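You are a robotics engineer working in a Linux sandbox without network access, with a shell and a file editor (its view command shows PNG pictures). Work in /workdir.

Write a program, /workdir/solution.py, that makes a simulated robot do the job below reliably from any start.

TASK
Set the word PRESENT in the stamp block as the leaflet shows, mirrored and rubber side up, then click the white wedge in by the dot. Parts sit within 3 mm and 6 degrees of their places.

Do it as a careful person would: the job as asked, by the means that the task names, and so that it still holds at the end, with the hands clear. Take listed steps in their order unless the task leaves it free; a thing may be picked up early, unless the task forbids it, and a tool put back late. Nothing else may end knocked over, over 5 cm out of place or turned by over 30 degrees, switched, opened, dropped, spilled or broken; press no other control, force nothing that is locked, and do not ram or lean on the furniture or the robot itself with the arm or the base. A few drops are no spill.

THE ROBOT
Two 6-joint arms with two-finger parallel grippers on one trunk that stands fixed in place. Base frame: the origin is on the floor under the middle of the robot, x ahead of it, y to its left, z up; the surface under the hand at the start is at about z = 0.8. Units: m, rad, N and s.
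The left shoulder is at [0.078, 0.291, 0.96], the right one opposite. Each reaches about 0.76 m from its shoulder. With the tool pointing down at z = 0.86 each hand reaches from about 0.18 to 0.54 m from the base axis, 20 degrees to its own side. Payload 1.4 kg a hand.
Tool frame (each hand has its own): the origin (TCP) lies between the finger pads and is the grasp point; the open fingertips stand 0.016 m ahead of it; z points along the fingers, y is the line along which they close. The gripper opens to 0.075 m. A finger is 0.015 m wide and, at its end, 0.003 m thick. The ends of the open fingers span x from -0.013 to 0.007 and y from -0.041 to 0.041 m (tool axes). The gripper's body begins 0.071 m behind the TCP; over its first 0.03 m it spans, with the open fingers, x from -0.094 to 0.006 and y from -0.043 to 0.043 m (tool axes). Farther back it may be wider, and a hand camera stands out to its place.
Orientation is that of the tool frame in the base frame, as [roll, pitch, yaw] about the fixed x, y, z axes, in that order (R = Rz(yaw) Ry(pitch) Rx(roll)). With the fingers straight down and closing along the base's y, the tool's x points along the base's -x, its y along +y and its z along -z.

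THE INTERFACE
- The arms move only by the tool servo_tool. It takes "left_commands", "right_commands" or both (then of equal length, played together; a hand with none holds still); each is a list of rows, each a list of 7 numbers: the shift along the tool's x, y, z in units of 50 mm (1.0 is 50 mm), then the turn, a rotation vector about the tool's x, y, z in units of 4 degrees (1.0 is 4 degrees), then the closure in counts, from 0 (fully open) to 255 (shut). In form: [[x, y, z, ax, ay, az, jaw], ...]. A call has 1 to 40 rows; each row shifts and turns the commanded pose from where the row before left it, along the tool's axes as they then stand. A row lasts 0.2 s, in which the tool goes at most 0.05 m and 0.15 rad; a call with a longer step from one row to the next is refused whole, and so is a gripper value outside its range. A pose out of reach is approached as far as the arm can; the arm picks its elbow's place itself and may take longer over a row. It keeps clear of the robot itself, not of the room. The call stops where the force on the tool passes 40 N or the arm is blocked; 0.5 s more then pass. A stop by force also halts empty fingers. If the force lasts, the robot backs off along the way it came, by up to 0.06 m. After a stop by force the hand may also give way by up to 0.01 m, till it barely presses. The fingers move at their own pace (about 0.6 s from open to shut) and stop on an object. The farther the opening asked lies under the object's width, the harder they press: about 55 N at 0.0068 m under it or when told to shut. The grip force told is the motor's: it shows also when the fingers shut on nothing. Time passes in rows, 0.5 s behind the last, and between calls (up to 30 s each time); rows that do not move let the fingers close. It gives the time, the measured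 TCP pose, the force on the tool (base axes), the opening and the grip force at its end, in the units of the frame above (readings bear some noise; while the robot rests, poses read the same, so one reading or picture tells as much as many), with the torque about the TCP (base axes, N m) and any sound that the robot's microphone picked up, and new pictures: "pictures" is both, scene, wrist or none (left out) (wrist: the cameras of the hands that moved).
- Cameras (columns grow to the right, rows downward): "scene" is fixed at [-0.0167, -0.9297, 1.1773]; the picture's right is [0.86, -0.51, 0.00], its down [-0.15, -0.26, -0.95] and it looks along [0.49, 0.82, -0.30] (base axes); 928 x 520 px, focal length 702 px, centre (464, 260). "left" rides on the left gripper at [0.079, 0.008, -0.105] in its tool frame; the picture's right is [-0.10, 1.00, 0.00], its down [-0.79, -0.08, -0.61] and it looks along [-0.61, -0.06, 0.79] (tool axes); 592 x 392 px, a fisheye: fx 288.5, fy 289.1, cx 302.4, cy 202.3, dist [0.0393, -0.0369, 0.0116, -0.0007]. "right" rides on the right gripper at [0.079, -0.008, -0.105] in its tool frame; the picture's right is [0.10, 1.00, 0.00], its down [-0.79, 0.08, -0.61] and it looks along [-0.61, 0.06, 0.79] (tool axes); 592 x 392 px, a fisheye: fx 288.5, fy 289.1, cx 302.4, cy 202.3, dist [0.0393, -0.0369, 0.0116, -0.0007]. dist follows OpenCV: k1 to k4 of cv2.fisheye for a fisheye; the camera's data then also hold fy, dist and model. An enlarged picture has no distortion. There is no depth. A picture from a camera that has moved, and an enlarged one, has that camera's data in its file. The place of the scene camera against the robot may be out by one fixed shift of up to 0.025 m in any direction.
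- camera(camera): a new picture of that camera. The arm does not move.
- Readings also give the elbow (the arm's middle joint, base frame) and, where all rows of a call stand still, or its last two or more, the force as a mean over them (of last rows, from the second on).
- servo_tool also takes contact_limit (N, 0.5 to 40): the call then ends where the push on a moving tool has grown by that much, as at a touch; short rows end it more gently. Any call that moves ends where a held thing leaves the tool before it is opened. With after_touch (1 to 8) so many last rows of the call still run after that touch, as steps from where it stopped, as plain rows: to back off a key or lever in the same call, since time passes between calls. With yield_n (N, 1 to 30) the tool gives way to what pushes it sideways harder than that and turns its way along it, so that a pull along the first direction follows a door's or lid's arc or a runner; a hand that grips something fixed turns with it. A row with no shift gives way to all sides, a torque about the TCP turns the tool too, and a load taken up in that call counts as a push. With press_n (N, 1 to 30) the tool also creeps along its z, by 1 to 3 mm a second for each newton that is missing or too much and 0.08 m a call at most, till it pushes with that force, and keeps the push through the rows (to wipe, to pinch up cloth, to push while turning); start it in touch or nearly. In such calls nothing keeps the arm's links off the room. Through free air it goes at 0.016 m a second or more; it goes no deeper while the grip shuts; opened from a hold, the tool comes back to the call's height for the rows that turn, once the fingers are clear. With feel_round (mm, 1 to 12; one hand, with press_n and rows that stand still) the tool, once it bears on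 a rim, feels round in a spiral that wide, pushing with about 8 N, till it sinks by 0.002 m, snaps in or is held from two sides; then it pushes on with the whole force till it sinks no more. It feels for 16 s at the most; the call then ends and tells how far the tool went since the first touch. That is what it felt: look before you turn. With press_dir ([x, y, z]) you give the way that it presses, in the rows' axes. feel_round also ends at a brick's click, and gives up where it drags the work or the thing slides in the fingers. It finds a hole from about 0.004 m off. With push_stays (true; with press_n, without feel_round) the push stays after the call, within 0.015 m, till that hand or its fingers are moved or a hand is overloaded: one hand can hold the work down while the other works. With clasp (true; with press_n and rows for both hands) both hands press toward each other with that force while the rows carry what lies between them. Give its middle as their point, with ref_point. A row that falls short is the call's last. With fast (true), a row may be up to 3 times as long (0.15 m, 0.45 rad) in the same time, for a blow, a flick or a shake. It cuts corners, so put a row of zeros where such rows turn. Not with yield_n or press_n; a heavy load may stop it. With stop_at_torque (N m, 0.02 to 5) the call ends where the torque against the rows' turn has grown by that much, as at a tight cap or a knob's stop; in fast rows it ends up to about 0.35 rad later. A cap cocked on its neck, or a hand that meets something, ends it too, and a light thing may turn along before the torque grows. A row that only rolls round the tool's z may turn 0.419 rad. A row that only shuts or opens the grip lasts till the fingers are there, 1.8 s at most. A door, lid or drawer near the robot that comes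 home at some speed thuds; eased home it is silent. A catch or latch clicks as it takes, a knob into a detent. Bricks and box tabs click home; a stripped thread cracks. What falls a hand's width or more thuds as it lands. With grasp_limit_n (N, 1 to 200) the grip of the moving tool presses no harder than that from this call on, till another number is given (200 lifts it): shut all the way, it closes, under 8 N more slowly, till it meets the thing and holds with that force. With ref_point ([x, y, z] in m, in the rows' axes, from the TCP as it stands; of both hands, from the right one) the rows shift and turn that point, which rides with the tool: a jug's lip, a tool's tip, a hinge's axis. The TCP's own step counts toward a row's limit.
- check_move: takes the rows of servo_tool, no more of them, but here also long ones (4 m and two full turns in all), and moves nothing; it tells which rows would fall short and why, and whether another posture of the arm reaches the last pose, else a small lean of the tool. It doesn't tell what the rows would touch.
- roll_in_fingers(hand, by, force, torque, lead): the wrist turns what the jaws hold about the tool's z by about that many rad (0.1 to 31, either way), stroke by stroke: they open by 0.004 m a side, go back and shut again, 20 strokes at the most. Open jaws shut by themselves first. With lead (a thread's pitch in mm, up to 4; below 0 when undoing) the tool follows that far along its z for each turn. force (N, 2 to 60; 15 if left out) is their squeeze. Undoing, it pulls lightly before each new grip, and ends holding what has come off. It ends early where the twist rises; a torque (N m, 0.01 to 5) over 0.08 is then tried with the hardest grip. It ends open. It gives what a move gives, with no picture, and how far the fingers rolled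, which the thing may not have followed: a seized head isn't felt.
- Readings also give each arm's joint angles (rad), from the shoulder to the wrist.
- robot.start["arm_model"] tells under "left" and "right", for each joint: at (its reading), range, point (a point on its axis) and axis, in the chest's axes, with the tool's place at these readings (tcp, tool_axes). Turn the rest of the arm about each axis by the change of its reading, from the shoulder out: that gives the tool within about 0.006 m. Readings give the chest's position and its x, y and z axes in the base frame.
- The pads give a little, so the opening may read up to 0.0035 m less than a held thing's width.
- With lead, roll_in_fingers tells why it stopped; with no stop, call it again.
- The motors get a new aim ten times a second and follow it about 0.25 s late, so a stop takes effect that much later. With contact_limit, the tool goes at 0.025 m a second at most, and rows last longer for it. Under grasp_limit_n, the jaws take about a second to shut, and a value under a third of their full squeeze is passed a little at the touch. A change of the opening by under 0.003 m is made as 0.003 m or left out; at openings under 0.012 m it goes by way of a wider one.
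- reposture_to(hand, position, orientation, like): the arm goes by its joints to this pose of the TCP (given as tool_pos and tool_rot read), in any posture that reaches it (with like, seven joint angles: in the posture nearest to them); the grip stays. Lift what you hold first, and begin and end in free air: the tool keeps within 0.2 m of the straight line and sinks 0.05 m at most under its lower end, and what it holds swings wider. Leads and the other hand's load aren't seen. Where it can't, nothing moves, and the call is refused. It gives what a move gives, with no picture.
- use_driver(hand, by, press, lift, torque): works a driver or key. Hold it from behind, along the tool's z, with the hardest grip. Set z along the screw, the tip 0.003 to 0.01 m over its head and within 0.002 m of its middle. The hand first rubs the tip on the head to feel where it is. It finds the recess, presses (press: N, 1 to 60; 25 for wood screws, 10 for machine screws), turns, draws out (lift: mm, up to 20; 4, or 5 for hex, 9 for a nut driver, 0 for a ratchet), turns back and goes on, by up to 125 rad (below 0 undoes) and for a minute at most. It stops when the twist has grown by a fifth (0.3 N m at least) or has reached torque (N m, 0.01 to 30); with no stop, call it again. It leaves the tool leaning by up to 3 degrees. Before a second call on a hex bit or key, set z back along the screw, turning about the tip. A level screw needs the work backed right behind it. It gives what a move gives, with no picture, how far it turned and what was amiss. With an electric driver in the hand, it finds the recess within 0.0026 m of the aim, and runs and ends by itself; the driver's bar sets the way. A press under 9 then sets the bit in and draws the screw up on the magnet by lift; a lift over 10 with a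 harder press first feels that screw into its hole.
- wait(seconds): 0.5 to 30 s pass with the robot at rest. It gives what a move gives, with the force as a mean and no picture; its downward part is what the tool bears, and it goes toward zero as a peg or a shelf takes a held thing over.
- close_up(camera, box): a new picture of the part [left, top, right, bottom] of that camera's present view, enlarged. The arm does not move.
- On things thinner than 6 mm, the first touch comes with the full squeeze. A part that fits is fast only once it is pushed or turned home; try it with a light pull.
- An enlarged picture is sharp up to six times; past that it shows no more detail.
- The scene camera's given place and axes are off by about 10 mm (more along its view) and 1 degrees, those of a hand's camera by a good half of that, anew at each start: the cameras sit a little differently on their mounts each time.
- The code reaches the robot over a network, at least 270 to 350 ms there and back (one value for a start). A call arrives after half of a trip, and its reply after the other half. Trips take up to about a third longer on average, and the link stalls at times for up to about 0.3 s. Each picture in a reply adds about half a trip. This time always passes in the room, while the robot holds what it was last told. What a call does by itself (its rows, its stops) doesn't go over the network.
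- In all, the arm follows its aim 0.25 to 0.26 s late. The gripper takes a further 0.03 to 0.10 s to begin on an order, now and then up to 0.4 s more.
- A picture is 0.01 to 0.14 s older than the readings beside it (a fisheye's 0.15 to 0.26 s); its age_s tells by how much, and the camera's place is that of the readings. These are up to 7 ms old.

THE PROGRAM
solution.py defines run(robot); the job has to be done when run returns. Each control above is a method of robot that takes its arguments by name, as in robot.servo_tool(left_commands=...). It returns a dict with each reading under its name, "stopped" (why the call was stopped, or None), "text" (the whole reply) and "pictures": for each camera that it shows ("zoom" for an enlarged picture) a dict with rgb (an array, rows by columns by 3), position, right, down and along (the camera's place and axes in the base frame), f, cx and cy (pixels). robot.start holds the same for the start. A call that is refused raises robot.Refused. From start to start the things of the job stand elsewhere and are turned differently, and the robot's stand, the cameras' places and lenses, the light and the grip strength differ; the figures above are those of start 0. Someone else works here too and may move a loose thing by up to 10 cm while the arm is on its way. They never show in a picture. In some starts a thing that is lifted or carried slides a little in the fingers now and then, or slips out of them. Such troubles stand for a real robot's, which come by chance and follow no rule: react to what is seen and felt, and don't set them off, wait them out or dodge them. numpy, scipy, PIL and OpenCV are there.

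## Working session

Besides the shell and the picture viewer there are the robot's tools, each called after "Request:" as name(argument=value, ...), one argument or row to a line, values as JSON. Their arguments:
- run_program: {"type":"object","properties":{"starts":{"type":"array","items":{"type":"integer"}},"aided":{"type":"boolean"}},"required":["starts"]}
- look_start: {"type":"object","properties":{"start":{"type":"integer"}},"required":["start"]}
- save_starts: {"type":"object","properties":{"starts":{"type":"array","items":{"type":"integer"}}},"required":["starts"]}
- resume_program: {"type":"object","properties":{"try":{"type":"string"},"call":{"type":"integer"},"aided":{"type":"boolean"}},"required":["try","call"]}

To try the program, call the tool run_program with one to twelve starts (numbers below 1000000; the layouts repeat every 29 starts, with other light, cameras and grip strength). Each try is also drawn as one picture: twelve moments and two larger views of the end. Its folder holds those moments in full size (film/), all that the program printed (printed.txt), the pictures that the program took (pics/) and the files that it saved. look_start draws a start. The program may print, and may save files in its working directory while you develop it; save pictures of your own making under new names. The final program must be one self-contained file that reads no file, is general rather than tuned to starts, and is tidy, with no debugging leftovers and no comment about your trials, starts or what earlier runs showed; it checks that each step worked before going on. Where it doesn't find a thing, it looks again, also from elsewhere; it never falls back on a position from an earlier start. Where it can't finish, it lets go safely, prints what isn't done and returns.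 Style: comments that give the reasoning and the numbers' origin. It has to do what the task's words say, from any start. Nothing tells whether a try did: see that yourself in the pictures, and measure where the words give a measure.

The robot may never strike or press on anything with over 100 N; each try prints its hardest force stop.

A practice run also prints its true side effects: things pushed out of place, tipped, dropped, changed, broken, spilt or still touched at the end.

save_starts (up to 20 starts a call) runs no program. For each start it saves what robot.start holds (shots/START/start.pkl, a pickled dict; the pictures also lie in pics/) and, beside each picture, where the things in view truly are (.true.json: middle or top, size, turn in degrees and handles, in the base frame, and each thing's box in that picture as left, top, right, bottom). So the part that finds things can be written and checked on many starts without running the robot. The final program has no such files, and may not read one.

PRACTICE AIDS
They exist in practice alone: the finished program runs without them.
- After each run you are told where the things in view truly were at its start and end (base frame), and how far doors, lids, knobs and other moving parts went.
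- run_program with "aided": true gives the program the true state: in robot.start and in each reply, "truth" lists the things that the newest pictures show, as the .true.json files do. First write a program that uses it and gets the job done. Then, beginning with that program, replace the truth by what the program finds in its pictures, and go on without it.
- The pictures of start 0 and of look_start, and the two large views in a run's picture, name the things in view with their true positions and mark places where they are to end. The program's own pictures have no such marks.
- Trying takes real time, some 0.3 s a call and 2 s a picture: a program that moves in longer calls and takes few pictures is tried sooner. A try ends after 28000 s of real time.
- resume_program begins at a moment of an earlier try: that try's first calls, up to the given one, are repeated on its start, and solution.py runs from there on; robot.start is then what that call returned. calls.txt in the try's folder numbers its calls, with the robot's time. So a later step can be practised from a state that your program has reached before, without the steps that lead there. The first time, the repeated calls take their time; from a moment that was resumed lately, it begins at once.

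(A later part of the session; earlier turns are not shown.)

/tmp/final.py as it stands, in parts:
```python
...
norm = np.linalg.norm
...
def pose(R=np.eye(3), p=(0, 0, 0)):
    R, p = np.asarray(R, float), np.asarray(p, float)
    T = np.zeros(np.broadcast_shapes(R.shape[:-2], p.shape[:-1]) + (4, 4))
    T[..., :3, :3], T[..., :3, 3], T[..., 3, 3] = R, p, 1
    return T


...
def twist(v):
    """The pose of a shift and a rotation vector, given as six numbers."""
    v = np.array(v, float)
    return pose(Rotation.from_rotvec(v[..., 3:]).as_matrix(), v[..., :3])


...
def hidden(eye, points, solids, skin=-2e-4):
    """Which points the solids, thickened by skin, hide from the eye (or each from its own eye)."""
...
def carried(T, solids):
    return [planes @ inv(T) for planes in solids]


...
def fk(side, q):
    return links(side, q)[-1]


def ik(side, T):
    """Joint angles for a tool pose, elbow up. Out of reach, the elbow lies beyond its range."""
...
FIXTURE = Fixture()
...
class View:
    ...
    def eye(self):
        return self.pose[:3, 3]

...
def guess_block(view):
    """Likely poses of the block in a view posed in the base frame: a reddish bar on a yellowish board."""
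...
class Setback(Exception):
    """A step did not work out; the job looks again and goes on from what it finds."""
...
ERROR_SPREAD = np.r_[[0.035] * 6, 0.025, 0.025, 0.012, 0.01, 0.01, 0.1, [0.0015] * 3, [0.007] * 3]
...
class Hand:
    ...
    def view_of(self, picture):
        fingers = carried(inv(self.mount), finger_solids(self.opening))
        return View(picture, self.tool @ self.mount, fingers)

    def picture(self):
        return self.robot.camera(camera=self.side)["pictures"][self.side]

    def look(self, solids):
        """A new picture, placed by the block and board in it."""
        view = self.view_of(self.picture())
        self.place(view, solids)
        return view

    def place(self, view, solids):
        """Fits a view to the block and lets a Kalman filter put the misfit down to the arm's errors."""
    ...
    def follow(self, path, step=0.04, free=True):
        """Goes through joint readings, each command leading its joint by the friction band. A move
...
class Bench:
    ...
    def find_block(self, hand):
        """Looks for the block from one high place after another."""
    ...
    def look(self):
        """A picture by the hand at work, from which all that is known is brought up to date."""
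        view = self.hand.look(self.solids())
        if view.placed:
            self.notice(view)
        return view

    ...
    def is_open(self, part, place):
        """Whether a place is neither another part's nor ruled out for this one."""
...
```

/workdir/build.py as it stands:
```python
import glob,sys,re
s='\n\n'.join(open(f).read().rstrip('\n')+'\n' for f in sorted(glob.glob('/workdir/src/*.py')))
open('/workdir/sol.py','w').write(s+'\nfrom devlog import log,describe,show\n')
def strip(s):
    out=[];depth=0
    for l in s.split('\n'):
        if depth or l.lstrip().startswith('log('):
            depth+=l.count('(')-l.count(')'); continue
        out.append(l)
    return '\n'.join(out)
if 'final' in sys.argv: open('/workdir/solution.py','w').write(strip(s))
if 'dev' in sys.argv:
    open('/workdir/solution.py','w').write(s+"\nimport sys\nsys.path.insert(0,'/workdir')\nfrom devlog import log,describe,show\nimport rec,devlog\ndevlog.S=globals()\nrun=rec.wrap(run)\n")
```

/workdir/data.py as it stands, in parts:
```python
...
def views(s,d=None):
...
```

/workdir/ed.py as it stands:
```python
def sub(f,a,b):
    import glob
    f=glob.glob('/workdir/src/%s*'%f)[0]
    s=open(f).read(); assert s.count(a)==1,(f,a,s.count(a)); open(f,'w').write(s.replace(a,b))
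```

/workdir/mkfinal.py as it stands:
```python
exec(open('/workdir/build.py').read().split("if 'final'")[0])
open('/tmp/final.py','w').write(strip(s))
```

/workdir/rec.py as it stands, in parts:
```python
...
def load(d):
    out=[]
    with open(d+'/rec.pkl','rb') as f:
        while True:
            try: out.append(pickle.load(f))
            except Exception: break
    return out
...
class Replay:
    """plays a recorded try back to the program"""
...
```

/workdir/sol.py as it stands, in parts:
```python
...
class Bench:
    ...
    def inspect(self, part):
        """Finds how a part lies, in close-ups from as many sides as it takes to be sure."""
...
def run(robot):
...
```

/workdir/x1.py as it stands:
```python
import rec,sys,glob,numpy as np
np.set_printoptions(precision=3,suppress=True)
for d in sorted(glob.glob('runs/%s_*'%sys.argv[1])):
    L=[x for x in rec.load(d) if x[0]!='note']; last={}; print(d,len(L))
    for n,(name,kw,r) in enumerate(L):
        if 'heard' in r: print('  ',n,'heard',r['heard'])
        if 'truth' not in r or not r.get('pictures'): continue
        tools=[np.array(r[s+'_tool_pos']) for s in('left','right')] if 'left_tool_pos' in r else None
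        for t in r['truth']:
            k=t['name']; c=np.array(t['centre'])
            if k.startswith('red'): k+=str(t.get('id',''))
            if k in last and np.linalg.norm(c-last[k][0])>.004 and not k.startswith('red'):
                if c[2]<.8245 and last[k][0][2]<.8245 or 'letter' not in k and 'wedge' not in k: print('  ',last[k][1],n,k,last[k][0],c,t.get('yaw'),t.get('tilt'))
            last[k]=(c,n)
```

View /workdir/m1.png

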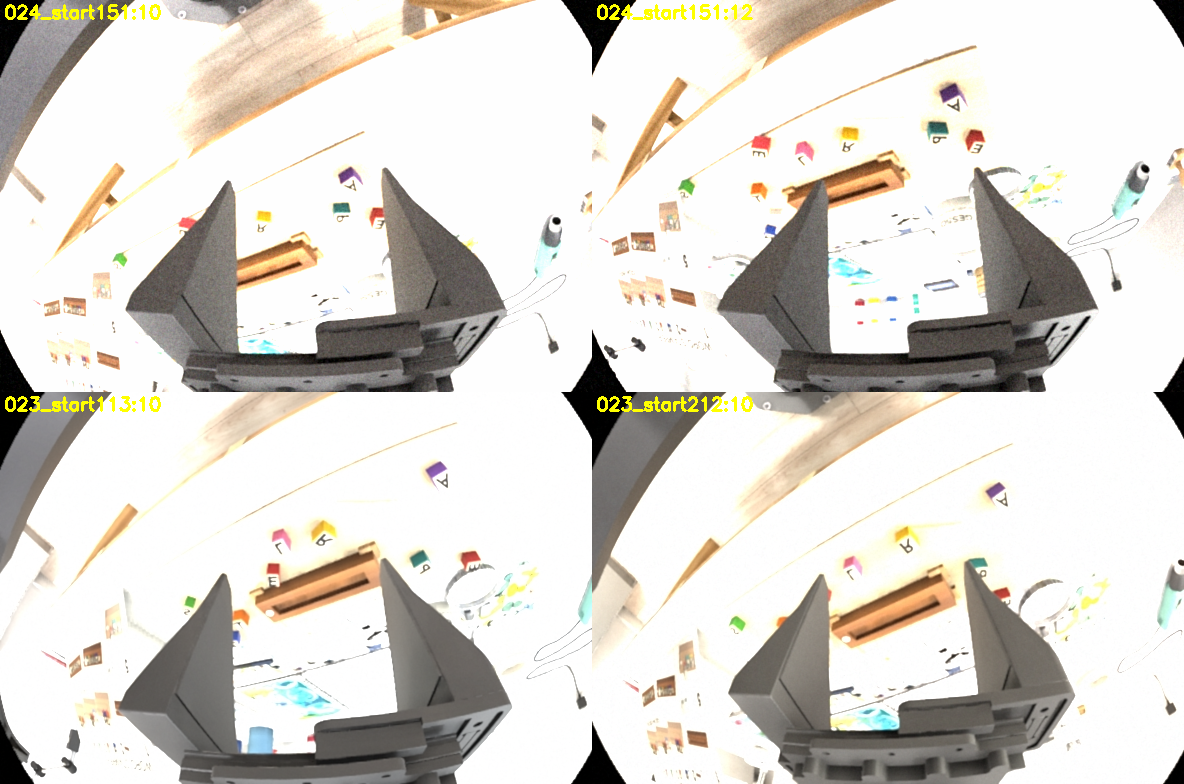

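```bash
cd /workdir && python3 - <<'E'
from ed import sub
sub('7','''    def tool_at(self, q, errors=None):
''','''    def start_from(self, other):
        """Forgets what it knew of its errors, and takes the block's place from the other hand."""
        self.base = twist(other.errors[6:12]) @ other.base
        self.errors, self.covariance = np.zeros(18), np.diag(ERROR_SPREAD ** 2)

    def tool_at(self, q, errors=None):
''')
sub('9','''        """Looks for the block from one high place after another."""
''','''        """Looks for the block from one high place after another. Gives the view that shows it, if any."""
''')
sub('9','''            picture = hand.picture()
            for guess in guess_block(hand.view_of(picture)):
''','''            picture, hand.base = hand.picture(), np.eye(4)
            for guess in guess_block(hand.view_of(picture)):
''')
sub('9','''            hand.base = np.eye(4)
        raise Setback("the stamp block was not found")
''','''        return None
''')
sub('9','''        views = [self.find_block(left)]
        # From its home the right hand sees the leaflet, and mostly the block too.
        right.base = twist(left.errors[6:12]) @ left.base
        views.append(right.look(FIXTURE.solids))
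        if not views[-1].placed:
            left.follow([left.home])
            right.base = np.eye(4)
            bypass = ik(right.side, pose(p=(0.02, 0.22, 0)) @ fk(right.side, right.home))    # round the leaflet
            right.follow([bypass])
            self.find_block(right)
            right.follow([bypass, right.home])
            views[-1] = right.look(FIXTURE.solids)
''','''        views = [self.find_block(left)]
        if views[0]:                               # from its home the right hand sees the leaflet, and mostly the block
            right.start_from(left)
            views.append(right.look(FIXTURE.solids))
        if not views[0] or not views[1].placed:
            left.follow([left.home])
            bypass = ik(right.side, pose(p=(0.02, 0.22, 0)) @ fk(right.side, right.home))    # round the leaflet
            right.follow([bypass])
            view = self.find_block(right)
            right.follow([bypass, right.home])
            if not view and not views[0]:
                raise Setback("the stamp block was not found")
            # A camera that missed the block is of little use, and a dazzled one may have mistaken it.
            if not view:
                right.start_from(left)
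                right.dazzled = True
            elif not views[0] or left.dazzled:
                left.start_from(right)
                left.dazzled, views[0] = True, view
            views[1:] = [right.look(FIXTURE.solids)]
''')
sub('9','''    def is_open(self, part, place):
        """Whether a place is neither another part's nor ruled out for this one."""
        taken = [other.pose[:3, 3] for other in self.others(part) if not other.lost]
        taken += [spot for colour, spot in self.ruled_out if colour == part.colour]
''','''    def is_open(self, part, place, view):
        """Whether a place is neither another part's nor ruled out for this one, nor owes its colour
        in the view to a twin that stands before it."""
        others = [other for other in self.others(part) if not other.lost]
        twins = [carried(other.pose, [other.solid])[0] for other in others if other.colour == part.colour]
        if hidden(view.eye, place[None], twins, 0.003)[0]:
            return False
        taken = [other.pose[:3, 3] for other in others]
        taken += [spot for colour, spot in self.ruled_out if colour == part.colour]
''')
sub('9','''                 for part, place in product(parts, places) if self.is_open(part, place)]
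        found = [(score, T, part) for score, T, part in found if score > least and self.is_open(part, T[:3, 3])]
''','''                 for part, place in product(parts, places) if self.is_open(part, place, view)]
        found = [(score, T, part) for score, T, part in found if score > least and self.is_open(part, T[:3, 3], view)]
''')
sub('9','''colour in (None, part.colour) and self.is_open(part, place)]''','''colour in (None, part.colour) and self.is_open(part, place, view)]''')
sub('9','''            (score, T), (rival, _) = found[:2]
''','''            (score, T), (rival, _) = found[:2]
            if any(other.seated and norm(other.pose[:3, 3] - T[:3, 3]) < 0.008 for other in self.others(part)):
                score = 0                          # that is a stamp of the row, such as its twin
''')
E
grep -n "is_open" src/*.py; grep -n "dazzled" src/3_view.py; sed -n 1,75p src/3_view.py; python3 build.py && python3 mkfinal.py && python3 lint.py /tmp/final.py; cat rp.py
```

```text
src/9_job.py:218:    def is_open(self, part, place, view):
src/9_job.py:235:                 for part, place in product(parts, places) if self.is_open(part, place, view)]
src/9_job.py:236:        found = [(score, T, part) for score, T, part in found if score > least and self.is_open(part, T[:3, 3], view)]
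src/9_job.py:249:                         if part.lost and colour in (None, part.colour) and self.is_open(part, place, view)]
40:    def dazzled(self):
# ---------------------------------------------------------------------------------------------
# Pictures
# ---------------------------------------------------------------------------------------------

NUDGES = twist(np.eye(6) * 1e-5)
CUT_OFF = 248                                      # a brighter pixel may be overexposed: 255 less the grain


def sample(image, pixels):
    """The image between its pixels, at places given in an array of any shape."""
    flat = np.asarray(pixels, np.float32).reshape(-1, 2)
    sheet = np.resize(flat, (len(flat) // 1024 + 1, 1024, 2))      # remap wants a 2-D table
    values = cv2.remap(image, sheet, None, cv2.INTER_LINEAR, borderMode=cv2.BORDER_REPLICATE)
    channels = image.shape[2:]
    return values.reshape((-1,) + channels)[:len(flat)].reshape(pixels.shape[:-1] + channels)


def blur(image, sigma):
    return cv2.GaussianBlur(image, (0, 0), sigma)


class View:
    """A picture of a hand camera, with the camera's pose and the fingers that stand in it."""

    def __init__(self, picture, camera_pose, fingers):
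        self.rgb = picture["rgb"].astype(np.float32)
        self.focal = np.array([picture["f"], picture.get("fy", picture["f"])])
        self.centre = np.array([picture["cx"], picture["cy"]])
        self.dist = picture["dist"] if picture.get("model") == "fisheye" else None
        self.pose = camera_pose
        self.fingers = fingers                    # solids in the camera's frame
        self.placed = False                       # whether the block and board in it bear that pose out
        self.board_colour = BOARD_COLOUR          # until balance() has measured it

    @property
    def eye(self):
        return self.pose[:3, 3]

    @property
    def dazzled(self):
        """Whether it is so overexposed that the board, too, comes out about white."""
        return self.board_colour[1] > CUT_OFF

    @cached_property
    def tone(self):
        """The root of the brightness, in which the grain is about as strong in shade as in light."""
        return np.sqrt(blur(self.rgb, max(0.6, self.focal[0] / 1100)) + 4)

    @cached_property
    def grain(self):
        """The steepness of the tone where the picture shows no edge."""
        return np.median(norm(self.tone[2::3, ::3] - self.tone[:-2:3, ::3], axis=-1)) / 2 + 0.004

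    def bend(self, angle):
        """The distance from the picture's centre, in focal lengths, of a ray at this angle."""
        if self.dist is None:
            return np.tan(np.minimum(angle, 1.5))
        return angle * (1 + angle ** 2 * np.polyval(self.dist[::-1], angle ** 2))

    def pixels(self, points):
        local = (points - self.eye) @ self.pose[:3, :3]
        off_axis = np.hypot(local[..., :1], local[..., 1:2]) + 1e-12
        return local[..., :2] / off_axis * self.bend(np.arctan2(off_axis, local[..., 2:])) * self.focal + self.centre

    def sees(self, points, solids=()):
        """Which points lie in the picture, behind neither the fingers nor the given solids."""
        pixels = self.pixels(points)
        ok = ((pixels > 4) & (pixels < np.array(self.rgb.shape[1::-1]) - 5)).all(-1)
        if self.dist is not None:
            ok &= norm(pixels - self.centre, axis=-1) < 296         # the fisheye's corners are black
        ok &= ~hidden(self.eye, points, carried(self.pose, self.fingers), skin=0.002)
        return ok & ~hidden(self.eye, points, solids)

    def scale(self, point):
        """Pixels to the millimetre at that point."""
unused globals {'run'}
unused attrs set()
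unknown attrs set()
long lines []
# replay a recorded run with the current code, to see where it diverges
import sys,rec,devlog,sol,time
devlog.QUIET[0]=True
R=rec.Replay('runs/'+sys.argv[1]); t=time.time()
try: sol.run(R); print('ended at',R.n,len(R.L))
except R.End as e: print(sys.argv[1],e,len(R.L))
print(time.time()-t)
```

```bash
cd /workdir && cat > rp2.py <<'E'
# replay 151 with the old survey but the new twin handling
import sys,rec,devlog,sol,time,inspect,sol_024,textwrap
for name in ('survey','find_block'):
    ns={}; exec(textwrap.dedent(inspect.getsource(getattr(sol_024.Bench,name))),sol.__dict__,ns); setattr(sol.Bench,name,ns[name])
devlog.S=sol.__dict__
R=rec.Replay('runs/024_start151'); t=time.time()
try: sol.run(R); print('ended at',R.n,len(R.L))
except R.End as e: print(e,len(R.L))
E
(cd /tmp && mkdir -p rpw/dbg rpw/start151 && cd /workdir && timeout 500 python3 rp2.py 2>&1 | grep -v "follow\|place \|settle" | tail -14 | cut -c1-150) & (timeout 500 python3 rp.py 024_start129 | tail -3); wait
```

```text
[175 314] load E 0.82 [ 0. -0. -0.] 1.0 (1.0 14.4 38.7) yaw -90 tilt 1 ERR [ 0.  -1.6  0.7] dyaw -1 ttilt 2 
[177 319] beside [-0.8 -0.3  6. ] [-2.1, 0.6, 0.7]
[179 319] load E 0.83 [ 0.  0. -0.] 1.0 (-0.4 13.8 18.8) yaw -90 tilt 0 ERR [ 0.6 -1.2  0.8] dyaw 0 ttilt 1 
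[182 322] load E 0.83 [-0.  0. -0.] 1.0 (0.1 14.2 6.3) yaw -90 tilt 0 ERR [ 0.1 -0.8  0.3] dyaw -0 ttilt 1 
[182 322] down [ 0.1 -0.4 -5.7] [0. 0. 0.] [ 0.1  0.  -0.2] [-1.1, -0.7, 0.3]
[183 325] slid 0.004 lag 3.4 z -8.8 [-5.7, -3.2, 0.7]
[187 329] seat E 0.95 expected 0.95 True (0.3 20.8 3.0) yaw -90 tilt 0 ERR [ 0.3 -1.2  1. ] dyaw 1 ttilt 0 
[190 338] inspect S right 0.84 rival 0.81 (-132.7 -225.5 -12.0) yaw 75 tilt 0 ERR [-0.7 -1.5 -0. ] dyaw -0 ttilt 0 
[193 344] inspect S right 0.82 rival 0.78 (-132.7 -225.5 -12.0) yaw 75 tilt 0 ERR [-0.7 -1.5 -0. ] dyaw -0 ttilt 0 
[196 352] inspect S right 0.84 rival 0.80 (-132.7 -225.5 -12.0) yaw 75 tilt 0 ERR [-0.7 -1.5 -0. ] dyaw -0 ttilt 0 
[196 352] plan S 0.23 right [0. 1. 0.] tilt -30 [-0.051  0.014 30.   ]
[198 362] check S hidden
[198 362] SETBACK a pose is out of reach
diverged at 199: servo_tool for close_up 1076
PRESENT is set, and the wedge has clicked in.
ended at 356 357
93.04370212554932
```

```bash
cd /workdir && echo "GLARE={151:('left',2.2),152:('left',2.2),168:('left',2.2),140:('right',2.2)}" > glare.txt && python3 build.py dev && cp sol.py sol_025.py; df -h /workdir | tail -1; du -sh runs | tail -1
```

```text
/dev/vda        252G   23G   59G  28% /
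20G	runs
```

Request:
run_program(
  starts=[151,152,168,140,138,141,142,143,144,145,146,147],
  aided=true,
)

```text
start 151: the program ran to its end; ended at 1284 s after 690 calls; force stops 0; side effects: none; picture: runs/025_start151/film.png
truly, at the start (base frame, m): orange letter stamp middle [0.498, -0.18, 0.821], turned 68.0 degrees; blue letter stamp middle [0.613, -0.271, 0.821], turned -151.0 degrees; red letter stamp middle [0.424, -0.1, 0.821], turned 136.0 degrees; green letter stamp middle [0.423, -0.284, 0.821], turned 75.0 degrees; red letter stamp middle [0.543, 0.138, 0.821], turned 57.0 degrees; yellow letter stamp middle [0.47, 0.001, 0.821], turned -130.0 degrees; teal letter stamp middle [0.507, 0.099, 0.821], turned 152.0 degrees; locking wedge middle [0.572, -0.212, 0.816], turned -32.0 degrees; stamp leaflet middle [0.501, -0.543, 0.933], turned -95.0 degrees; purple letter stamp middle [0.465, 0.13, 0.821], turned -78.0 degrees; pink letter stamp middle [0.463, -0.06, 0.821], turned -95.0 degrees
truly, at the end (base frame, m): orange letter stamp middle [0.556, 0.0, 0.835], turned -90.0 degrees; blue letter stamp middle [0.556, -0.019, 0.835], turned -90.0 degrees; red letter stamp middle [0.556, -0.038, 0.835], turned -90.0 degrees; green letter stamp middle [0.555, -0.053, 0.835], turned -90.0 degrees; red letter stamp middle [0.556, -0.069, 0.835], turned -90.0 degrees; yellow letter stamp middle [0.556, -0.087, 0.835], turned -90.0 degrees; teal letter stamp middle [0.555, -0.105, 0.835], turned -90.0 degrees; locking wedge middle [0.555, -0.121, 0.833], turned -89.0 degrees; stamp leaflet middle [0.501, -0.543, 0.933], turned -95.0 degrees; purple letter stamp middle [0.465, 0.13, 0.821], turned -78.0 degrees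; pink letter stamp middle [0.463, -0.06, 0.821], turned -95.0 degrees
[690 1284]   follow [-12.  -8.  -1.   9.   3.  -8.] [ -1.   6. -19.  16.  -1.   5.] True True
real 2268 s, cpu 202 s, 389 MB

start 152: the program ran to its end; ended at 899 s after 521 calls; force stops 0; side effects: none; picture: runs/025_start152/film.png
truly, at the start (base frame, m): orange letter stamp middle [0.497, -0.273, 0.821], turned -112.0 degrees; blue letter stamp middle [0.532, -0.362, 0.81], turned -102.0 degrees; red letter stamp middle [0.456, -0.158, 0.821], turned -51.0 degrees; green letter stamp middle [0.393, -0.319, 0.811], turned -78.0 degrees; red letter stamp middle [0.543, 0.135, 0.812], turned -16.0 degrees; yellow letter stamp middle [0.432, -0.016, 0.821], turned -171.0 degrees; teal letter stamp middle [0.505, 0.023, 0.821], turned 72.0 degrees; locking wedge middle [0.644, -0.26, 0.809], turned 12.0 degrees; stamp leaflet middle [0.512, -0.629, 0.933], turned -90.0 degrees; purple letter stamp middle [0.465, 0.08, 0.821], turned -78.0 degrees
truly, at the end (base frame, m): orange letter stamp middle [0.555, -0.05, 0.835], turned -90.0 degrees; blue letter stamp middle [0.555, -0.069, 0.835], turned -90.0 degrees; red letter stamp middle [0.554, -0.088, 0.835], turned -90.0 degrees; green letter stamp middle [0.554, -0.103, 0.835], turned -90.0 degrees; red letter stamp middle [0.554, -0.119, 0.835], turned -90.0 degrees; yellow letter stamp middle [0.554, -0.136, 0.835], turned -90.0 degrees; teal letter stamp middle [0.554, -0.155, 0.835], turned -90.0 degrees; locking wedge middle [0.554, -0.171, 0.833], turned -90.0 degrees; pink letter stamp middle [0.463, -0.11, 0.821], turned -95.0 degrees; purple letter stamp middle [0.465, 0.08, 0.821], turned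 -78.0 degrees; stamp leaflet middle [0.512, -0.629, 0.933], turned -90.0 degrees; type board middle [0.525, -0.11, 0.808], turned -90.0 degrees; stamp block middle [0.555, -0.11, 0.821], turned -90.0 degrees
truly, parts that move: journal cover turns from 0 (shut) to 180 (open) degrees: 180 at the start, 180 to 180 on the way, 180 at the end
[521 899]   follow [-16.  -1.  -8.   3.   9. -17.] [ 2. -2.  4. -8. -4.  4.] True True
real 1822 s, cpu 161 s, 369 MB

start 168: the program ran to its end; ended at 807 s after 467 calls; force stops 0; side effects: none; picture: runs/025_start168/film.png
truly, at the start (base frame, m): orange letter stamp middle [0.509, -0.204, 0.821], turned 40.0 degrees; blue letter stamp middle [0.538, -0.252, 0.821], turned -155.0 degrees; red letter stamp middle [0.464, -0.118, 0.821], turned 123.0 degrees; green letter stamp middle [0.43, -0.238, 0.821], turned -8.0 degrees; red letter stamp middle [0.607, 0.133, 0.821], turned -89.0 degrees; yellow letter stamp middle [0.445, -0.023, 0.821], turned 102.0 degrees; teal letter stamp middle [0.511, 0.109, 0.821], turned -136.0 degrees; locking wedge middle [0.561, -0.207, 0.816], turned 175.0 degrees; purple letter stamp middle [0.465, 0.13, 0.821], turned -78.0 degrees; stamp leaflet middle [0.532, -0.548, 0.933], turned -91.0 degrees; pink letter stamp middle [0.463, -0.06, 0.821], turned -95.0 degrees; type board middle [0.525, -0.06, 0.808], turned -90.0 degrees; stamp block middle [0.555, -0.06, 0.821], turned -90.0 degrees
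truly, at the end (base frame, m): orange letter stamp middle [0.555, 0.0, 0.835], turned -90.0 degrees; blue letter stamp middle [0.555, -0.019, 0.835], turned 90.0 degrees; red letter stamp middle [0.555, -0.038, 0.835], turned -90.0 degrees; green letter stamp middle [0.555, -0.053, 0.835], turned -90.0 degrees; red letter stamp middle [0.555, -0.069, 0.835], turned -90.0 degrees; yellow letter stamp middle [0.555, -0.087, 0.835], turned -90.0 degrees; teal letter stamp middle [0.555, -0.105, 0.835], turned -90.0 degrees; locking wedge middle [0.555, -0.121, 0.833], turned -90.0 degrees; purple letter stamp middle [0.465, 0.13, 0.821], turned -78.0 degrees; stamp leaflet middle [0.532, -0.548, 0.933], turned -91.0 degrees; pink letter stamp middle [0.463, -0.06, 0.821], turned -95.0 degrees
[467 807]   follow [  3. -15.  -1.  -5.   1.   2.] [-0. -2. -3. -3. -2. -0.] True True
real 1595 s, cpu 113 s, 366 MB

start 140: the program ran to its end; ended at 1187 s after 695 calls; force stops 0; side effects: none; picture: runs/025_start140/film.png
truly, at the start (base frame, m): orange letter stamp middle [0.47, -0.145, 0.821], turned -82.0 degrees; blue letter stamp middle [0.574, -0.171, 0.821], turned 179.0 degrees; red letter stamp middle [0.384, -0.106, 0.821], turned 148.0 degrees; green letter stamp middle [0.342, -0.218, 0.811], turned -75.0 degrees; red letter stamp middle [0.473, 0.234, 0.812], turned 178.0 degrees; yellow letter stamp middle [0.447, 0.039, 0.821], turned -77.0 degrees; teal letter stamp middle [0.478, 0.153, 0.821], turned 17.0 degrees; locking wedge middle [0.518, -0.126, 0.816], turned 103.0 degrees; stamp leaflet middle [0.475, -0.486, 0.933], turned -99.0 degrees; purple letter stamp middle [0.415, 0.18, 0.821], turned -78.0 degrees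; pink letter stamp middle [0.413, -0.01, 0.821], turned -95.0 degrees; type board middle [0.475, -0.01, 0.808], turned -90.0 degrees; stamp block middle [0.505, -0.01, 0.821], turned -90.0 degrees; gesso jar lid middle [0.638, 0.202, 0.807], turned -90.0 degrees; crumpled paper towel middle [0.683, -0.509, 0.818], its own corners [[0.664, -0.477, 0.804], [0.655, -0.525, 0.809], [0.72, -0.519, 0.804], [0.723, -0.489, 0.824]], 41% lying open; gesso jar middle [0.688, 0.122, 0.843], turned -90.0 degrees
truly, at the end (base frame, m): orange letter stamp middle [0.504, 0.05, 0.835], turned -90.0 degrees; blue letter stamp middle [0.505, 0.031, 0.835], turned 90.0 degrees; red letter stamp middle [0.505, 0.012, 0.835], turned -90.0 degrees; green letter stamp middle [0.505, -0.003, 0.835], turned -90.0 degrees; red letter stamp middle [0.505, -0.019, 0.835], turned -90.0 degrees; yellow letter stamp middle [0.505, -0.036, 0.835], turned -90.0 degrees; teal letter stamp middle [0.505, -0.054, 0.835], turned -90.0 degrees; locking wedge middle [0.505, -0.071, 0.833], turned -90.0 degrees; stamp leaflet middle [0.475, -0.486, 0.933], turned -99.0 degrees; purple letter stamp middle [0.432, 0.205, 0.821], turned 176.0 degrees; pink letter stamp middle [0.413, -0.01, 0.821], turned -95.0 degrees
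[695 1187]   follow [  8. -10. -10.   5.  -1.   4.] [ -5.   6. -21.  10.   0.  -5.] True True
real 2292 s, cpu 187 s, 376 MB

start 138: the program ran to its end; ended at 761 s after 446 calls; force stops 0; side effects: none; picture: runs/025_start138/film.png
truly, at the start (base frame, m): orange letter stamp middle [0.478, -0.057, 0.821], turned -46.0 degrees; blue letter stamp middle [0.579, -0.154, 0.812], turned -83.0 degrees; red letter stamp middle [0.4, 0.043, 0.821], turned -130.0 degrees; green letter stamp middle [0.438, -0.104, 0.821], turned 102.0 degrees; red letter stamp middle [0.557, 0.35, 0.811], turned -173.0 degrees; yellow letter stamp middle [0.391, 0.125, 0.821], turned -180.0 degrees; teal letter stamp middle [0.47, 0.225, 0.821], turned -97.0 degrees; locking wedge middle [0.544, -0.066, 0.816], turned 50.0 degrees; stamp leaflet middle [0.497, -0.4, 0.933], turned -86.0 degrees; purple letter stamp middle [0.415, 0.28, 0.821], turned -78.0 degrees; pink letter stamp middle [0.413, 0.09, 0.821], turned -95.0 degrees; type board middle [0.475, 0.09, 0.808], turned -90.0 degrees; stamp block middle [0.505, 0.09, 0.821], turned -90.0 degrees; felt pen middle [0.659, -0.173, 0.806], turned -6.0 degrees; crumpled paper towel middle [0.683, -0.409, 0.818], its own corners [[0.664, -0.377, 0.804], [0.655, -0.425, 0.809], [0.72, -0.419, 0.804], [0.723, -0.389, 0.824]], 41% lying open; gesso jar lid middle [0.638, 0.302, 0.807], turned -90.0 degrees
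truly, at the end (base frame, m): orange letter stamp middle [0.505, 0.15, 0.835], turned -90.0 degrees; blue letter stamp middle [0.504, 0.13, 0.835], turned -90.0 degrees; red letter stamp middle [0.505, 0.112, 0.835], turned -90.0 degrees; green letter stamp middle [0.505, 0.096, 0.835], turned -90.0 degrees; red letter stamp middle [0.505, 0.081, 0.835], turned -90.0 degrees; yellow letter stamp middle [0.505, 0.063, 0.835], turned -90.0 degrees; teal letter stamp middle [0.505, 0.045, 0.835], turned -90.0 degrees; locking wedge middle [0.505, 0.028, 0.833], turned -90.0 degrees; purple letter stamp middle [0.415, 0.28, 0.821], turned -78.0 degrees; stamp leaflet middle [0.497, -0.4, 0.933], turned -86.0 degrees; pink letter stamp middle [0.413, 0.09, 0.821], turned -95.0 degrees; type board middle [0.475, 0.09, 0.808], turned -90.0 degrees; stamp block middle [0.505, 0.09, 0.821], turned -90.0 degrees
[446 761]   follow [ -4. -13.  -5.   5.  -3.  -3.] [ 1. -1. -6.  3. -3.  2.] True True
real 1559 s, cpu 119 s, 365 MB

start 141: the program ran to its end; ended at 631 s after 388 calls; force stops 0; side effects: none; picture: runs/025_start141/film.png
truly, at the start (base frame, m): orange letter stamp middle [0.484, -0.229, 0.821], turned -135.0 degrees; blue letter stamp middle [0.545, -0.311, 0.81], turned 100.0 degrees; red letter stamp middle [0.421, -0.167, 0.821], turned -69.0 degrees; green letter stamp middle [0.402, -0.278, 0.821], turned 29.0 degrees; red letter stamp middle [0.536, 0.092, 0.821], turned 147.0 degrees; yellow letter stamp middle [0.373, 0.018, 0.821], turned -149.0 degrees; teal letter stamp middle [0.47, 0.075, 0.821], turned -97.0 degrees; locking wedge middle [0.51, -0.184, 0.816], turned -166.0 degrees; purple letter stamp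 middle [0.415, 0.13, 0.821], turned -78.0 degrees; pink letter stamp middle [0.413, -0.06, 0.821], turned -95.0 degrees; type board middle [0.475, -0.06, 0.808], turned -90.0 degrees; stamp block middle [0.505, -0.06, 0.821], turned -90.0 degrees; stamp leaflet middle [0.492, -0.54, 0.933], turned -88.0 degrees; felt pen cap middle [0.666, -0.27, 0.806], turned -6.0 degrees; felt pen middle [0.659, -0.323, 0.806], turned -6.0 degrees
truly, at the end (base frame, m): orange letter stamp middle [0.506, 0.0, 0.835], turned -90.0 degrees; blue letter stamp middle [0.506, -0.019, 0.835], turned 90.0 degrees; red letter stamp middle [0.506, -0.038, 0.835], turned -90.0 degrees; green letter stamp middle [0.506, -0.053, 0.835], turned -90.0 degrees; red letter stamp middle [0.505, -0.069, 0.835], turned -90.0 degrees; yellow letter stamp middle [0.505, -0.086, 0.835], turned -90.0 degrees; teal letter stamp middle [0.506, -0.104, 0.835], turned -90.0 degrees; locking wedge middle [0.506, -0.121, 0.833], turned -90.0 degrees; purple letter stamp middle [0.415, 0.13, 0.821], turned -78.0 degrees; stamp leaflet middle [0.492, -0.54, 0.933], turned -88.0 degrees; pink letter stamp middle [0.413, -0.06, 0.821], turned -95.0 degrees; type board middle [0.475, -0.06, 0.808], turned -90.0 degrees; stamp block middle [0.506, -0.059, 0.821], turned -90.0 degrees
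[388 631]   follow [ -4. -12.   1.  -0.   6.  -5.] [ -1.   1. -11.   6.  -1.  -5.] True True
real 1344 s, cpu 110 s, 365 MB

start 142: the program ran to its end; ended at 719 s after 422 calls; force stops 0; side effects: none; picture: runs/025_start142/film.png
truly, at the start (base frame, m): orange letter stamp middle [0.509, -0.097, 0.821], turned 80.0 degrees; blue letter stamp middle [0.548, -0.147, 0.821], turned 151.0 degrees; red letter stamp middle [0.453, 0.002, 0.821], turned -122.0 degrees; green letter stamp middle [0.443, -0.149, 0.821], turned -150.0 degrees; red letter stamp middle [0.557, 0.248, 0.821], turned -17.0 degrees; yellow letter stamp middle [0.428, 0.087, 0.821], turned -156.0 degrees; teal letter stamp middle [0.526, 0.18, 0.821], turned 15.0 degrees; locking wedge middle [0.593, -0.016, 0.811], turned 12.0 degrees; stamp leaflet middle [0.478, -0.44, 0.933], turned -84.0 degrees; pink letter stamp middle [0.413, 0.04, 0.821], turned -95.0 degrees; purple letter stamp middle [0.415, 0.23, 0.821], turned -78.0 degrees; type board middle [0.475, 0.04, 0.808], turned -90.0 degrees; stamp block middle [0.505, 0.04, 0.821], turned -90.0 degrees; felt pen middle [0.659, -0.223, 0.806], turned -6.0 degrees; felt pen cap middle [0.666, -0.17, 0.806], turned -6.0 degrees; crumpled paper towel middle [0.683, -0.459, 0.818], its own corners [[0.664, -0.427, 0.804], [0.655, -0.475, 0.809], [0.72, -0.469, 0.804], [0.723, -0.439, 0.824]], 41% lying open
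truly, at the end (base frame, m): orange letter stamp middle [0.505, 0.1, 0.835], turned -90.0 degrees; blue letter stamp middle [0.505, 0.081, 0.835], turned 90.0 degrees; red letter stamp middle [0.505, 0.062, 0.835], turned -90.0 degrees; green letter stamp middle [0.505, 0.047, 0.835], turned -90.0 degrees; red letter stamp middle [0.505, 0.031, 0.835], turned -90.0 degrees; yellow letter stamp middle [0.505, 0.014, 0.835], turned -90.0 degrees; teal letter stamp middle [0.505, -0.004, 0.835], turned -90.0 degrees; locking wedge middle [0.505, -0.021, 0.833], turned -90.0 degrees; purple letter stamp middle [0.415, 0.23, 0.821], turned -78.0 degrees; stamp leaflet middle [0.478, -0.44, 0.933], turned -84.0 degrees; pink letter stamp middle [0.413, 0.04, 0.821], turned -95.0 degrees; type board middle [0.475, 0.04, 0.808], turned -90.0 degrees; stamp block middle [0.505, 0.041, 0.821], turned -90.0 degrees
[422 719]   follow [-3. -7.  4. -5. -1.  1.] [-3. -4. -1. -1. -1. -0.] True True
real 1447 s, cpu 105 s, 400 MB

start 143: the program ran to its end; ended at 535 s after 355 calls; force stops 0; side effects: none; picture: runs/025_start143/film.png
truly, at the start (base frame, m): orange letter stamp middle [0.494, -0.264, 0.821], turned 175.0 degrees; blue letter stamp middle [0.468, -0.354, 0.812], turned -4.0 degrees; red letter stamp middle [0.388, -0.174, 0.821], turned 28.0 degrees; green letter stamp middle [0.378, -0.305, 0.821], turned 97.0 degrees; red letter stamp middle [0.511, 0.048, 0.821], turned 53.0 degrees; yellow letter stamp middle [0.385, -0.074, 0.821], turned 172.0 degrees; teal letter stamp middle [0.452, -0.01, 0.821], turned -61.0 degrees; locking wedge middle [0.513, -0.226, 0.816], turned 146.0 degrees; pink letter stamp middle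 [0.413, -0.11, 0.821], turned -95.0 degrees; type board middle [0.475, -0.11, 0.808], turned -90.0 degrees; stamp block middle [0.505, -0.11, 0.821], turned -90.0 degrees; purple letter stamp middle [0.415, 0.08, 0.821], turned -78.0 degrees; felt pen cap middle [0.666, -0.32, 0.806], turned -6.0 degrees; felt pen middle [0.659, -0.373, 0.806], turned -6.0 degrees; index card middle [0.6, 0.51, 0.801], turned -88.0 degrees; stamp leaflet middle [0.502, -0.598, 0.933], turned -88.0 degrees
truly, at the end (base frame, m): orange letter stamp middle [0.505, -0.05, 0.835], turned -90.0 degrees; red letter stamp middle [0.504, -0.088, 0.835], turned -90.0 degrees; green letter stamp middle [0.505, -0.103, 0.835], turned -90.0 degrees; red letter stamp middle [0.505, -0.119, 0.835], turned -90.0 degrees; yellow letter stamp middle [0.505, -0.136, 0.835], turned -90.0 degrees; teal letter stamp middle [0.505, -0.154, 0.835], turned -90.0 degrees; locking wedge middle [0.505, -0.171, 0.833], turned -90.0 degrees; pink letter stamp middle [0.413, -0.11, 0.821], turned -95.0 degrees; purple letter stamp middle [0.415, 0.08, 0.821], turned -78.0 degrees; type board middle [0.475, -0.11, 0.808], turned -90.0 degrees; stamp leaflet middle [0.502, -0.598, 0.933], turned -88.0 degrees; stamp block middle [0.505, -0.11, 0.821], turned -90.0 degrees
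[355 535]   follow [  3. -10.  -7.   3.  -6.  -1.] [-1.  2. -8. -1.  1.  0.] True True
real 1163 s, cpu 94 s, 365 MB

start 144: the program ran to its end; ended at 625 s after 382 calls; force stops 0; side effects: none; picture: runs/025_start144/film.png
truly, at the start (base frame, m): orange letter stamp middle [0.493, -0.064, 0.821], turned -90.0 degrees; blue letter stamp middle [0.559, -0.136, 0.821], turned 52.0 degrees; red letter stamp middle [0.405, -0.031, 0.821], turned -59.0 degrees; green letter stamp middle [0.451, -0.094, 0.821], turned -23.0 degrees; red letter stamp middle [0.541, 0.235, 0.821], turned -165.0 degrees; yellow letter stamp middle [0.398, 0.193, 0.821], turned -153.0 degrees; teal letter stamp middle [0.501, 0.216, 0.821], turned 171.0 degrees; locking wedge middle [0.549, -0.06, 0.816], turned 42.0 degrees; felt pen middle [0.659, -0.173, 0.806], turned -6.0 degrees; felt pen cap middle [0.666, -0.12, 0.806], turned -6.0 degrees; purple letter stamp middle [0.415, 0.28, 0.821], turned -78.0 degrees; stamp leaflet middle [0.416, -0.422, 0.933], turned -89.0 degrees; pink letter stamp middle [0.413, 0.09, 0.821], turned -95.0 degrees; bottom masking tape strip middle [0.759, -0.183, 0.81], its own corners [[0.747, -0.091, 0.81], [0.749, -0.275, 0.81], [0.772, -0.275, 0.81], [0.769, -0.091, 0.81]], 100% lying open; stamp block middle [0.505, 0.09, 0.821], turned -90.0 degrees; type board middle [0.475, 0.09, 0.808], turned -90.0 degrees
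truly, at the end (base frame, m): orange letter stamp middle [0.504, 0.15, 0.835], turned -90.0 degrees; blue letter stamp middle [0.504, 0.13, 0.835], turned 90.0 degrees; red letter stamp middle [0.504, 0.112, 0.835], turned -90.0 degrees; green letter stamp middle [0.505, 0.096, 0.835], turned -90.0 degrees; red letter stamp middle [0.505, 0.081, 0.835], turned -90.0 degrees; yellow letter stamp middle [0.505, 0.063, 0.835], turned -90.0 degrees; teal letter stamp middle [0.505, 0.045, 0.835], turned -90.0 degrees; locking wedge middle [0.505, 0.029, 0.833], turned -90.0 degrees; stamp leaflet middle [0.416, -0.422, 0.933], turned -89.0 degrees; purple letter stamp middle [0.415, 0.28, 0.821], turned -78.0 degrees; pink letter stamp middle [0.413, 0.09, 0.821], turned -95.0 degrees; type board middle [0.475, 0.09, 0.808], turned -90.0 degrees; stamp block middle [0.505, 0.09, 0.821], turned -90.0 degrees
[382 625]   follow [ 4. -6. -4. -1. -3. -1.] [ -2.  -1. -12.   7.   0.  -2.] True True
real 1311 s, cpu 88 s, 365 MB

start 145: the program ran to its end; ended at 871 s after 493 calls; force stops 0; side effects: none; picture: runs/025_start145/film.png
truly, at the start (base frame, m): orange letter stamp middle [0.482, -0.13, 0.821], turned 176.0 degrees; blue letter stamp middle [0.534, -0.204, 0.816], turned 43.0 degrees; red letter stamp middle [0.408, -0.021, 0.821], turned 11.0 degrees; green letter stamp middle [0.41, -0.218, 0.811], turned 17.0 degrees; red letter stamp middle [0.563, 0.217, 0.821], turned 88.0 degrees; yellow letter stamp middle [0.422, 0.089, 0.821], turned -71.0 degrees; teal letter stamp middle [0.47, 0.175, 0.821], turned -97.0 degrees; locking wedge middle [0.549, -0.081, 0.816], turned -162.0 degrees; stamp leaflet middle [0.48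, -0.461, 0.933], turned -98.0 degrees; purple letter stamp middle [0.415, 0.23, 0.821], turned -78.0 degrees; pink letter stamp middle [0.413, 0.04, 0.821], turned -95.0 degrees; type board middle [0.475, 0.04, 0.808], turned -90.0 degrees; stamp block middle [0.505, 0.04, 0.821], turned -90.0 degrees; felt pen middle [0.659, -0.223, 0.806], turned -6.0 degrees; gesso jar lid middle [0.638, 0.252, 0.807], turned -90.0 degrees; felt pen cap middle [0.666, -0.17, 0.806], turned -6.0 degrees
truly, at the end (base frame, m): orange letter stamp middle [0.504, 0.1, 0.835], turned -90.0 degrees; blue letter stamp middle [0.504, 0.081, 0.835], turned 90.0 degrees; red letter stamp middle [0.504, 0.062, 0.835], turned -90.0 degrees; green letter stamp middle [0.504, 0.047, 0.835], turned -90.0 degrees; red letter stamp middle [0.504, 0.031, 0.835], turned -90.0 degrees; yellow letter stamp middle [0.505, 0.014, 0.835], turned -90.0 degrees; teal letter stamp middle [0.505, -0.004, 0.835], turned -90.0 degrees; locking wedge middle [0.505, -0.021, 0.833], turned -90.0 degrees; purple letter stamp middle [0.415, 0.23, 0.821], turned -78.0 degrees; stamp leaflet middle [0.48, -0.461, 0.933], turned -98.0 degrees; pink letter stamp middle [0.413, 0.04, 0.821], turned -95.0 degrees; type board middle [0.475, 0.04, 0.808], turned -90.0 degrees; stamp block middle [0.505, 0.041, 0.821], turned -90.0 degrees
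[493 871]   follow [  6. -13.   8.  -7.  -0.   2.] [-0. -6.  4. -6.  0. -3.] True True
real 1700 s, cpu 133 s, 365 MB

start 146: the program ran to its end; ended at 539 s after 339 calls; force stops 0; side effects: none; picture: runs/025_start146/film.png
truly, at the start (base frame, m): orange letter stamp middle [0.451, -0.181, 0.821], turned -172.0 degrees; blue letter stamp middle [0.578, -0.277, 0.821], turned -116.0 degrees; red letter stamp middle [0.385, -0.104, 0.821], turned -167.0 degrees; green letter stamp middle [0.35, -0.328, 0.812], turned 126.0 degrees; red letter stamp middle [0.507, 0.122, 0.821], turned -78.0 degrees; yellow letter stamp middle [0.435, -0.005, 0.821], turned 60.0 degrees; teal letter stamp middle [0.455, 0.038, 0.821], turned -82.0 degrees; locking wedge middle [0.597, -0.205, 0.81], turned -2.0 degrees; pink letter stamp middle [0.413, -0.06, 0.821], turned -95.0 degrees; purple letter stamp middle [0.415, 0.13, 0.821], turned -78.0 degrees; type board middle [0.475, -0.06, 0.808], turned -90.0 degrees; stamp block middle [0.505, -0.06, 0.821], turned -90.0 degrees; gesso jar lid middle [0.638, 0.152, 0.807], turned -90.0 degrees
truly, at the end (base frame, m): orange letter stamp middle [0.506, 0.001, 0.835], turned -90.0 degrees; blue letter stamp middle [0.506, -0.019, 0.835], turned -90.0 degrees; red letter stamp middle [0.506, -0.037, 0.835], turned -90.0 degrees; green letter stamp middle [0.506, -0.053, 0.835], turned -90.0 degrees; red letter stamp middle [0.506, -0.068, 0.835], turned -90.0 degrees; yellow letter stamp middle [0.506, -0.086, 0.835], turned -90.0 degrees; teal letter stamp middle [0.506, -0.104, 0.835], turned -90.0 degrees; locking wedge middle [0.506, -0.12, 0.833], turned 90.0 degrees; purple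 letter stamp middle [0.415, 0.13, 0.821], turned -78.0 degrees; stamp leaflet middle [0.484, -0.567, 0.933], turned -92.0 degrees; pink letter stamp middle [0.413, -0.06, 0.821], turned -95.0 degrees; type board middle [0.475, -0.059, 0.808], turned -90.0 degrees; stamp block middle [0.506, -0.059, 0.821], turned -90.0 degrees
truly, parts that move: journal cover turns from 0 (shut) to 180 (open) degrees: 180 at the start, 180 to 180 on the way, 180 at the end
[339 539]   follow [  6. -15.   8.  -3.   1.   4.] [-1. -5. -2.  1. -2. -2.] True True
real 1128 s, cpu 86 s, 380 MB

start 147: the program ran to its end; ended at 925 s after 556 calls; force stops 0; side effects: none; picture: runs/025_start147/film.png
truly, at the start (base frame, m): orange letter stamp middle [0.468, -0.229, 0.821], turned -62.0 degrees; blue letter stamp middle [0.46, -0.318, 0.811], turned -10.0 degrees; red letter stamp middle [0.423, -0.094, 0.821], turned -72.0 degrees; green letter stamp middle [0.378, -0.303, 0.812], turned -28.0 degrees; red letter stamp middle [0.488, 0.14, 0.821], turned -19.0 degrees; yellow letter stamp middle [0.431, -0.014, 0.821], turned -49.0 degrees; teal letter stamp middle [0.452, 0.075, 0.821], turned 31.0 degrees; locking wedge middle [0.589, -0.206, 0.813], turned -2.0 degrees; stamp leaflet middle [0.5, -0.55, 0.933], turned -89.0 degrees; purple letter stamp middle [0.415, 0.13, 0.821], turned -78.0 degrees; gesso jar lid middle [0.638, 0.152, 0.807], turned -90.0 degrees; pink letter stamp middle [0.413, -0.06, 0.821], turned -95.0 degrees
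truly, at the end (base frame, m): orange letter stamp middle [0.505, 0.0, 0.835], turned -90.0 degrees; blue letter stamp middle [0.506, -0.019, 0.835], turned 90.0 degrees; red letter stamp middle [0.506, -0.038, 0.835], turned -90.0 degrees; green letter stamp middle [0.506, -0.053, 0.835], turned -90.0 degrees; red letter stamp middle [0.506, -0.069, 0.835], turned -90.0 degrees; yellow letter stamp middle [0.506, -0.086, 0.835], turned -90.0 degrees; teal letter stamp middle [0.506, -0.104, 0.835], turned -90.0 degrees; locking wedge middle [0.505, -0.121, 0.833], turned -90.0 degrees; purple letter stamp middle [0.415, 0.13, 0.821], turned -78.0 degrees; stamp leaflet middle [0.5, -0.55, 0.933], turned -89.0 degrees; pink letter stamp middle [0.413, -0.06, 0.821], turned -95.0 degrees; type board middle [0.475, -0.06, 0.808], turned -90.0 degrees; stamp block middle [0.505, -0.059, 0.821], turned -90.0 degrees
truly, parts that move: journal cover turns from 0 (shut) to 180 (open) degrees: 180 at the start, 180 to 180 on the way, 180 at the end
[556 924]   follow [ -2. -10.   2.   0.   2.  -9.] [ 0. -1. -6.  6.  0. -0.] True True
real 1846 s, cpu 150 s, 382 MB
```

```bash
cd /workdir; grep "SETBACK\|BUG\|RECOVER" runs/025_start*/log.txt | cut -c1-150; python3 x1.py 025 2>&1 | grep -v heard | cut -c1-140; grep "seat N" runs/025_start143/log.txt | tail -2 | cut -c1-130; python3 - <<'E'
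import rec
L=rec.load('runs/025_start140'); last=None
for i,(n,k,r) in enumerate(L):
    for t in r.get('truth',[]) if r.get('pictures') else []:
        if t['name'].startswith('purple'):
            s=(tuple(round(x,3) for x in t['centre']),t['yaw'])
            if s!=last: print(i,r.get('t'),s, 'prev seen',seen if last else None); last=s
            seen=i
E
```

```text
runs/025_start138/log.txt:[56 111] SETBACK the N is not as it was
runs/025_start138/log.txt:[367 624] SETBACK the hand no longer fits where it was to go
runs/025_start140/log.txt:[412 703] SETBACK the P cannot be made out in the fingers
runs/025_start147/log.txt:[470 791] SETBACK the right arm stopped: stopped in row 1 (right hand): the held thing left the tool; the commanded pose is 
runs/025_start151/log.txt:[105 198] SETBACK the N is not as it was
runs/025_start151/log.txt:[355 702] SETBACK the E is not as it was
runs/025_start151/log.txt:[368 734] SETBACK the E is not as it was
runs/025_start138 447
   53 55 blue letter stamp [ 0.579 -0.154  0.812] [ 0.571 -0.163  0.812] -83.0 0
runs/025_start140 696
   572 575 purple letter stamp [0.415 0.18  0.821] [0.432 0.205 0.821] 176.0 0
runs/025_start141 389
runs/025_start142 423
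   269 272 teal letter stamp [0.526 0.18  0.821] [0.464 0.237 0.821] 13.0 0
runs/025_start143 356
runs/025_start144 383
   0 6 orange letter stamp [ 0.493 -0.064  0.821] [ 0.493 -0.032  0.821] -101.0 0
   47 50 locking wedge [ 0.549 -0.06   0.816] [ 0.477 -0.071  0.816] -2.0 90
runs/025_start145 494
   71 74 blue letter stamp [ 0.534 -0.204  0.816] [ 0.613 -0.238  0.81 ] -78.0 90
runs/025_start146 340
runs/025_start147 557
   469 475 locking wedge [ 0.41  -0.252  0.822] [ 0.402 -0.24   0.816] -172.0 90
runs/025_start151 691
   105 109 blue letter stamp [ 0.613 -0.271  0.823] [ 0.619 -0.268  0.821] -153.0 0
runs/025_start152 522
runs/025_start168 468
   73 75 locking wedge [ 0.561 -0.207  0.816] [ 0.47  -0.184  0.816] 160.0 90
   91 96 locking wedge [ 0.47  -0.184  0.816] [ 0.483 -0.187  0.816] 150.0 90
[331 490] seat N 0.68 expected 0.68 True (-0.2 39.9 3.0) yaw -90 tilt 0 ERR [ 0.8 -1.1  1. ] dyaw -180 ttilt 0 
[348 519] seat N 0.74 expected 0.74 True (-0.1 40.7 2.9) yaw -90 tilt 0 ERR [-0.1 -0.3  0.9] dyaw 180 ttilt 0 
0 0.0 ((0.415, 0.18, 0.821), -78.0) prev seen None
575 None ((0.432, 0.205, 0.821), 176.0) prev seen 572
```

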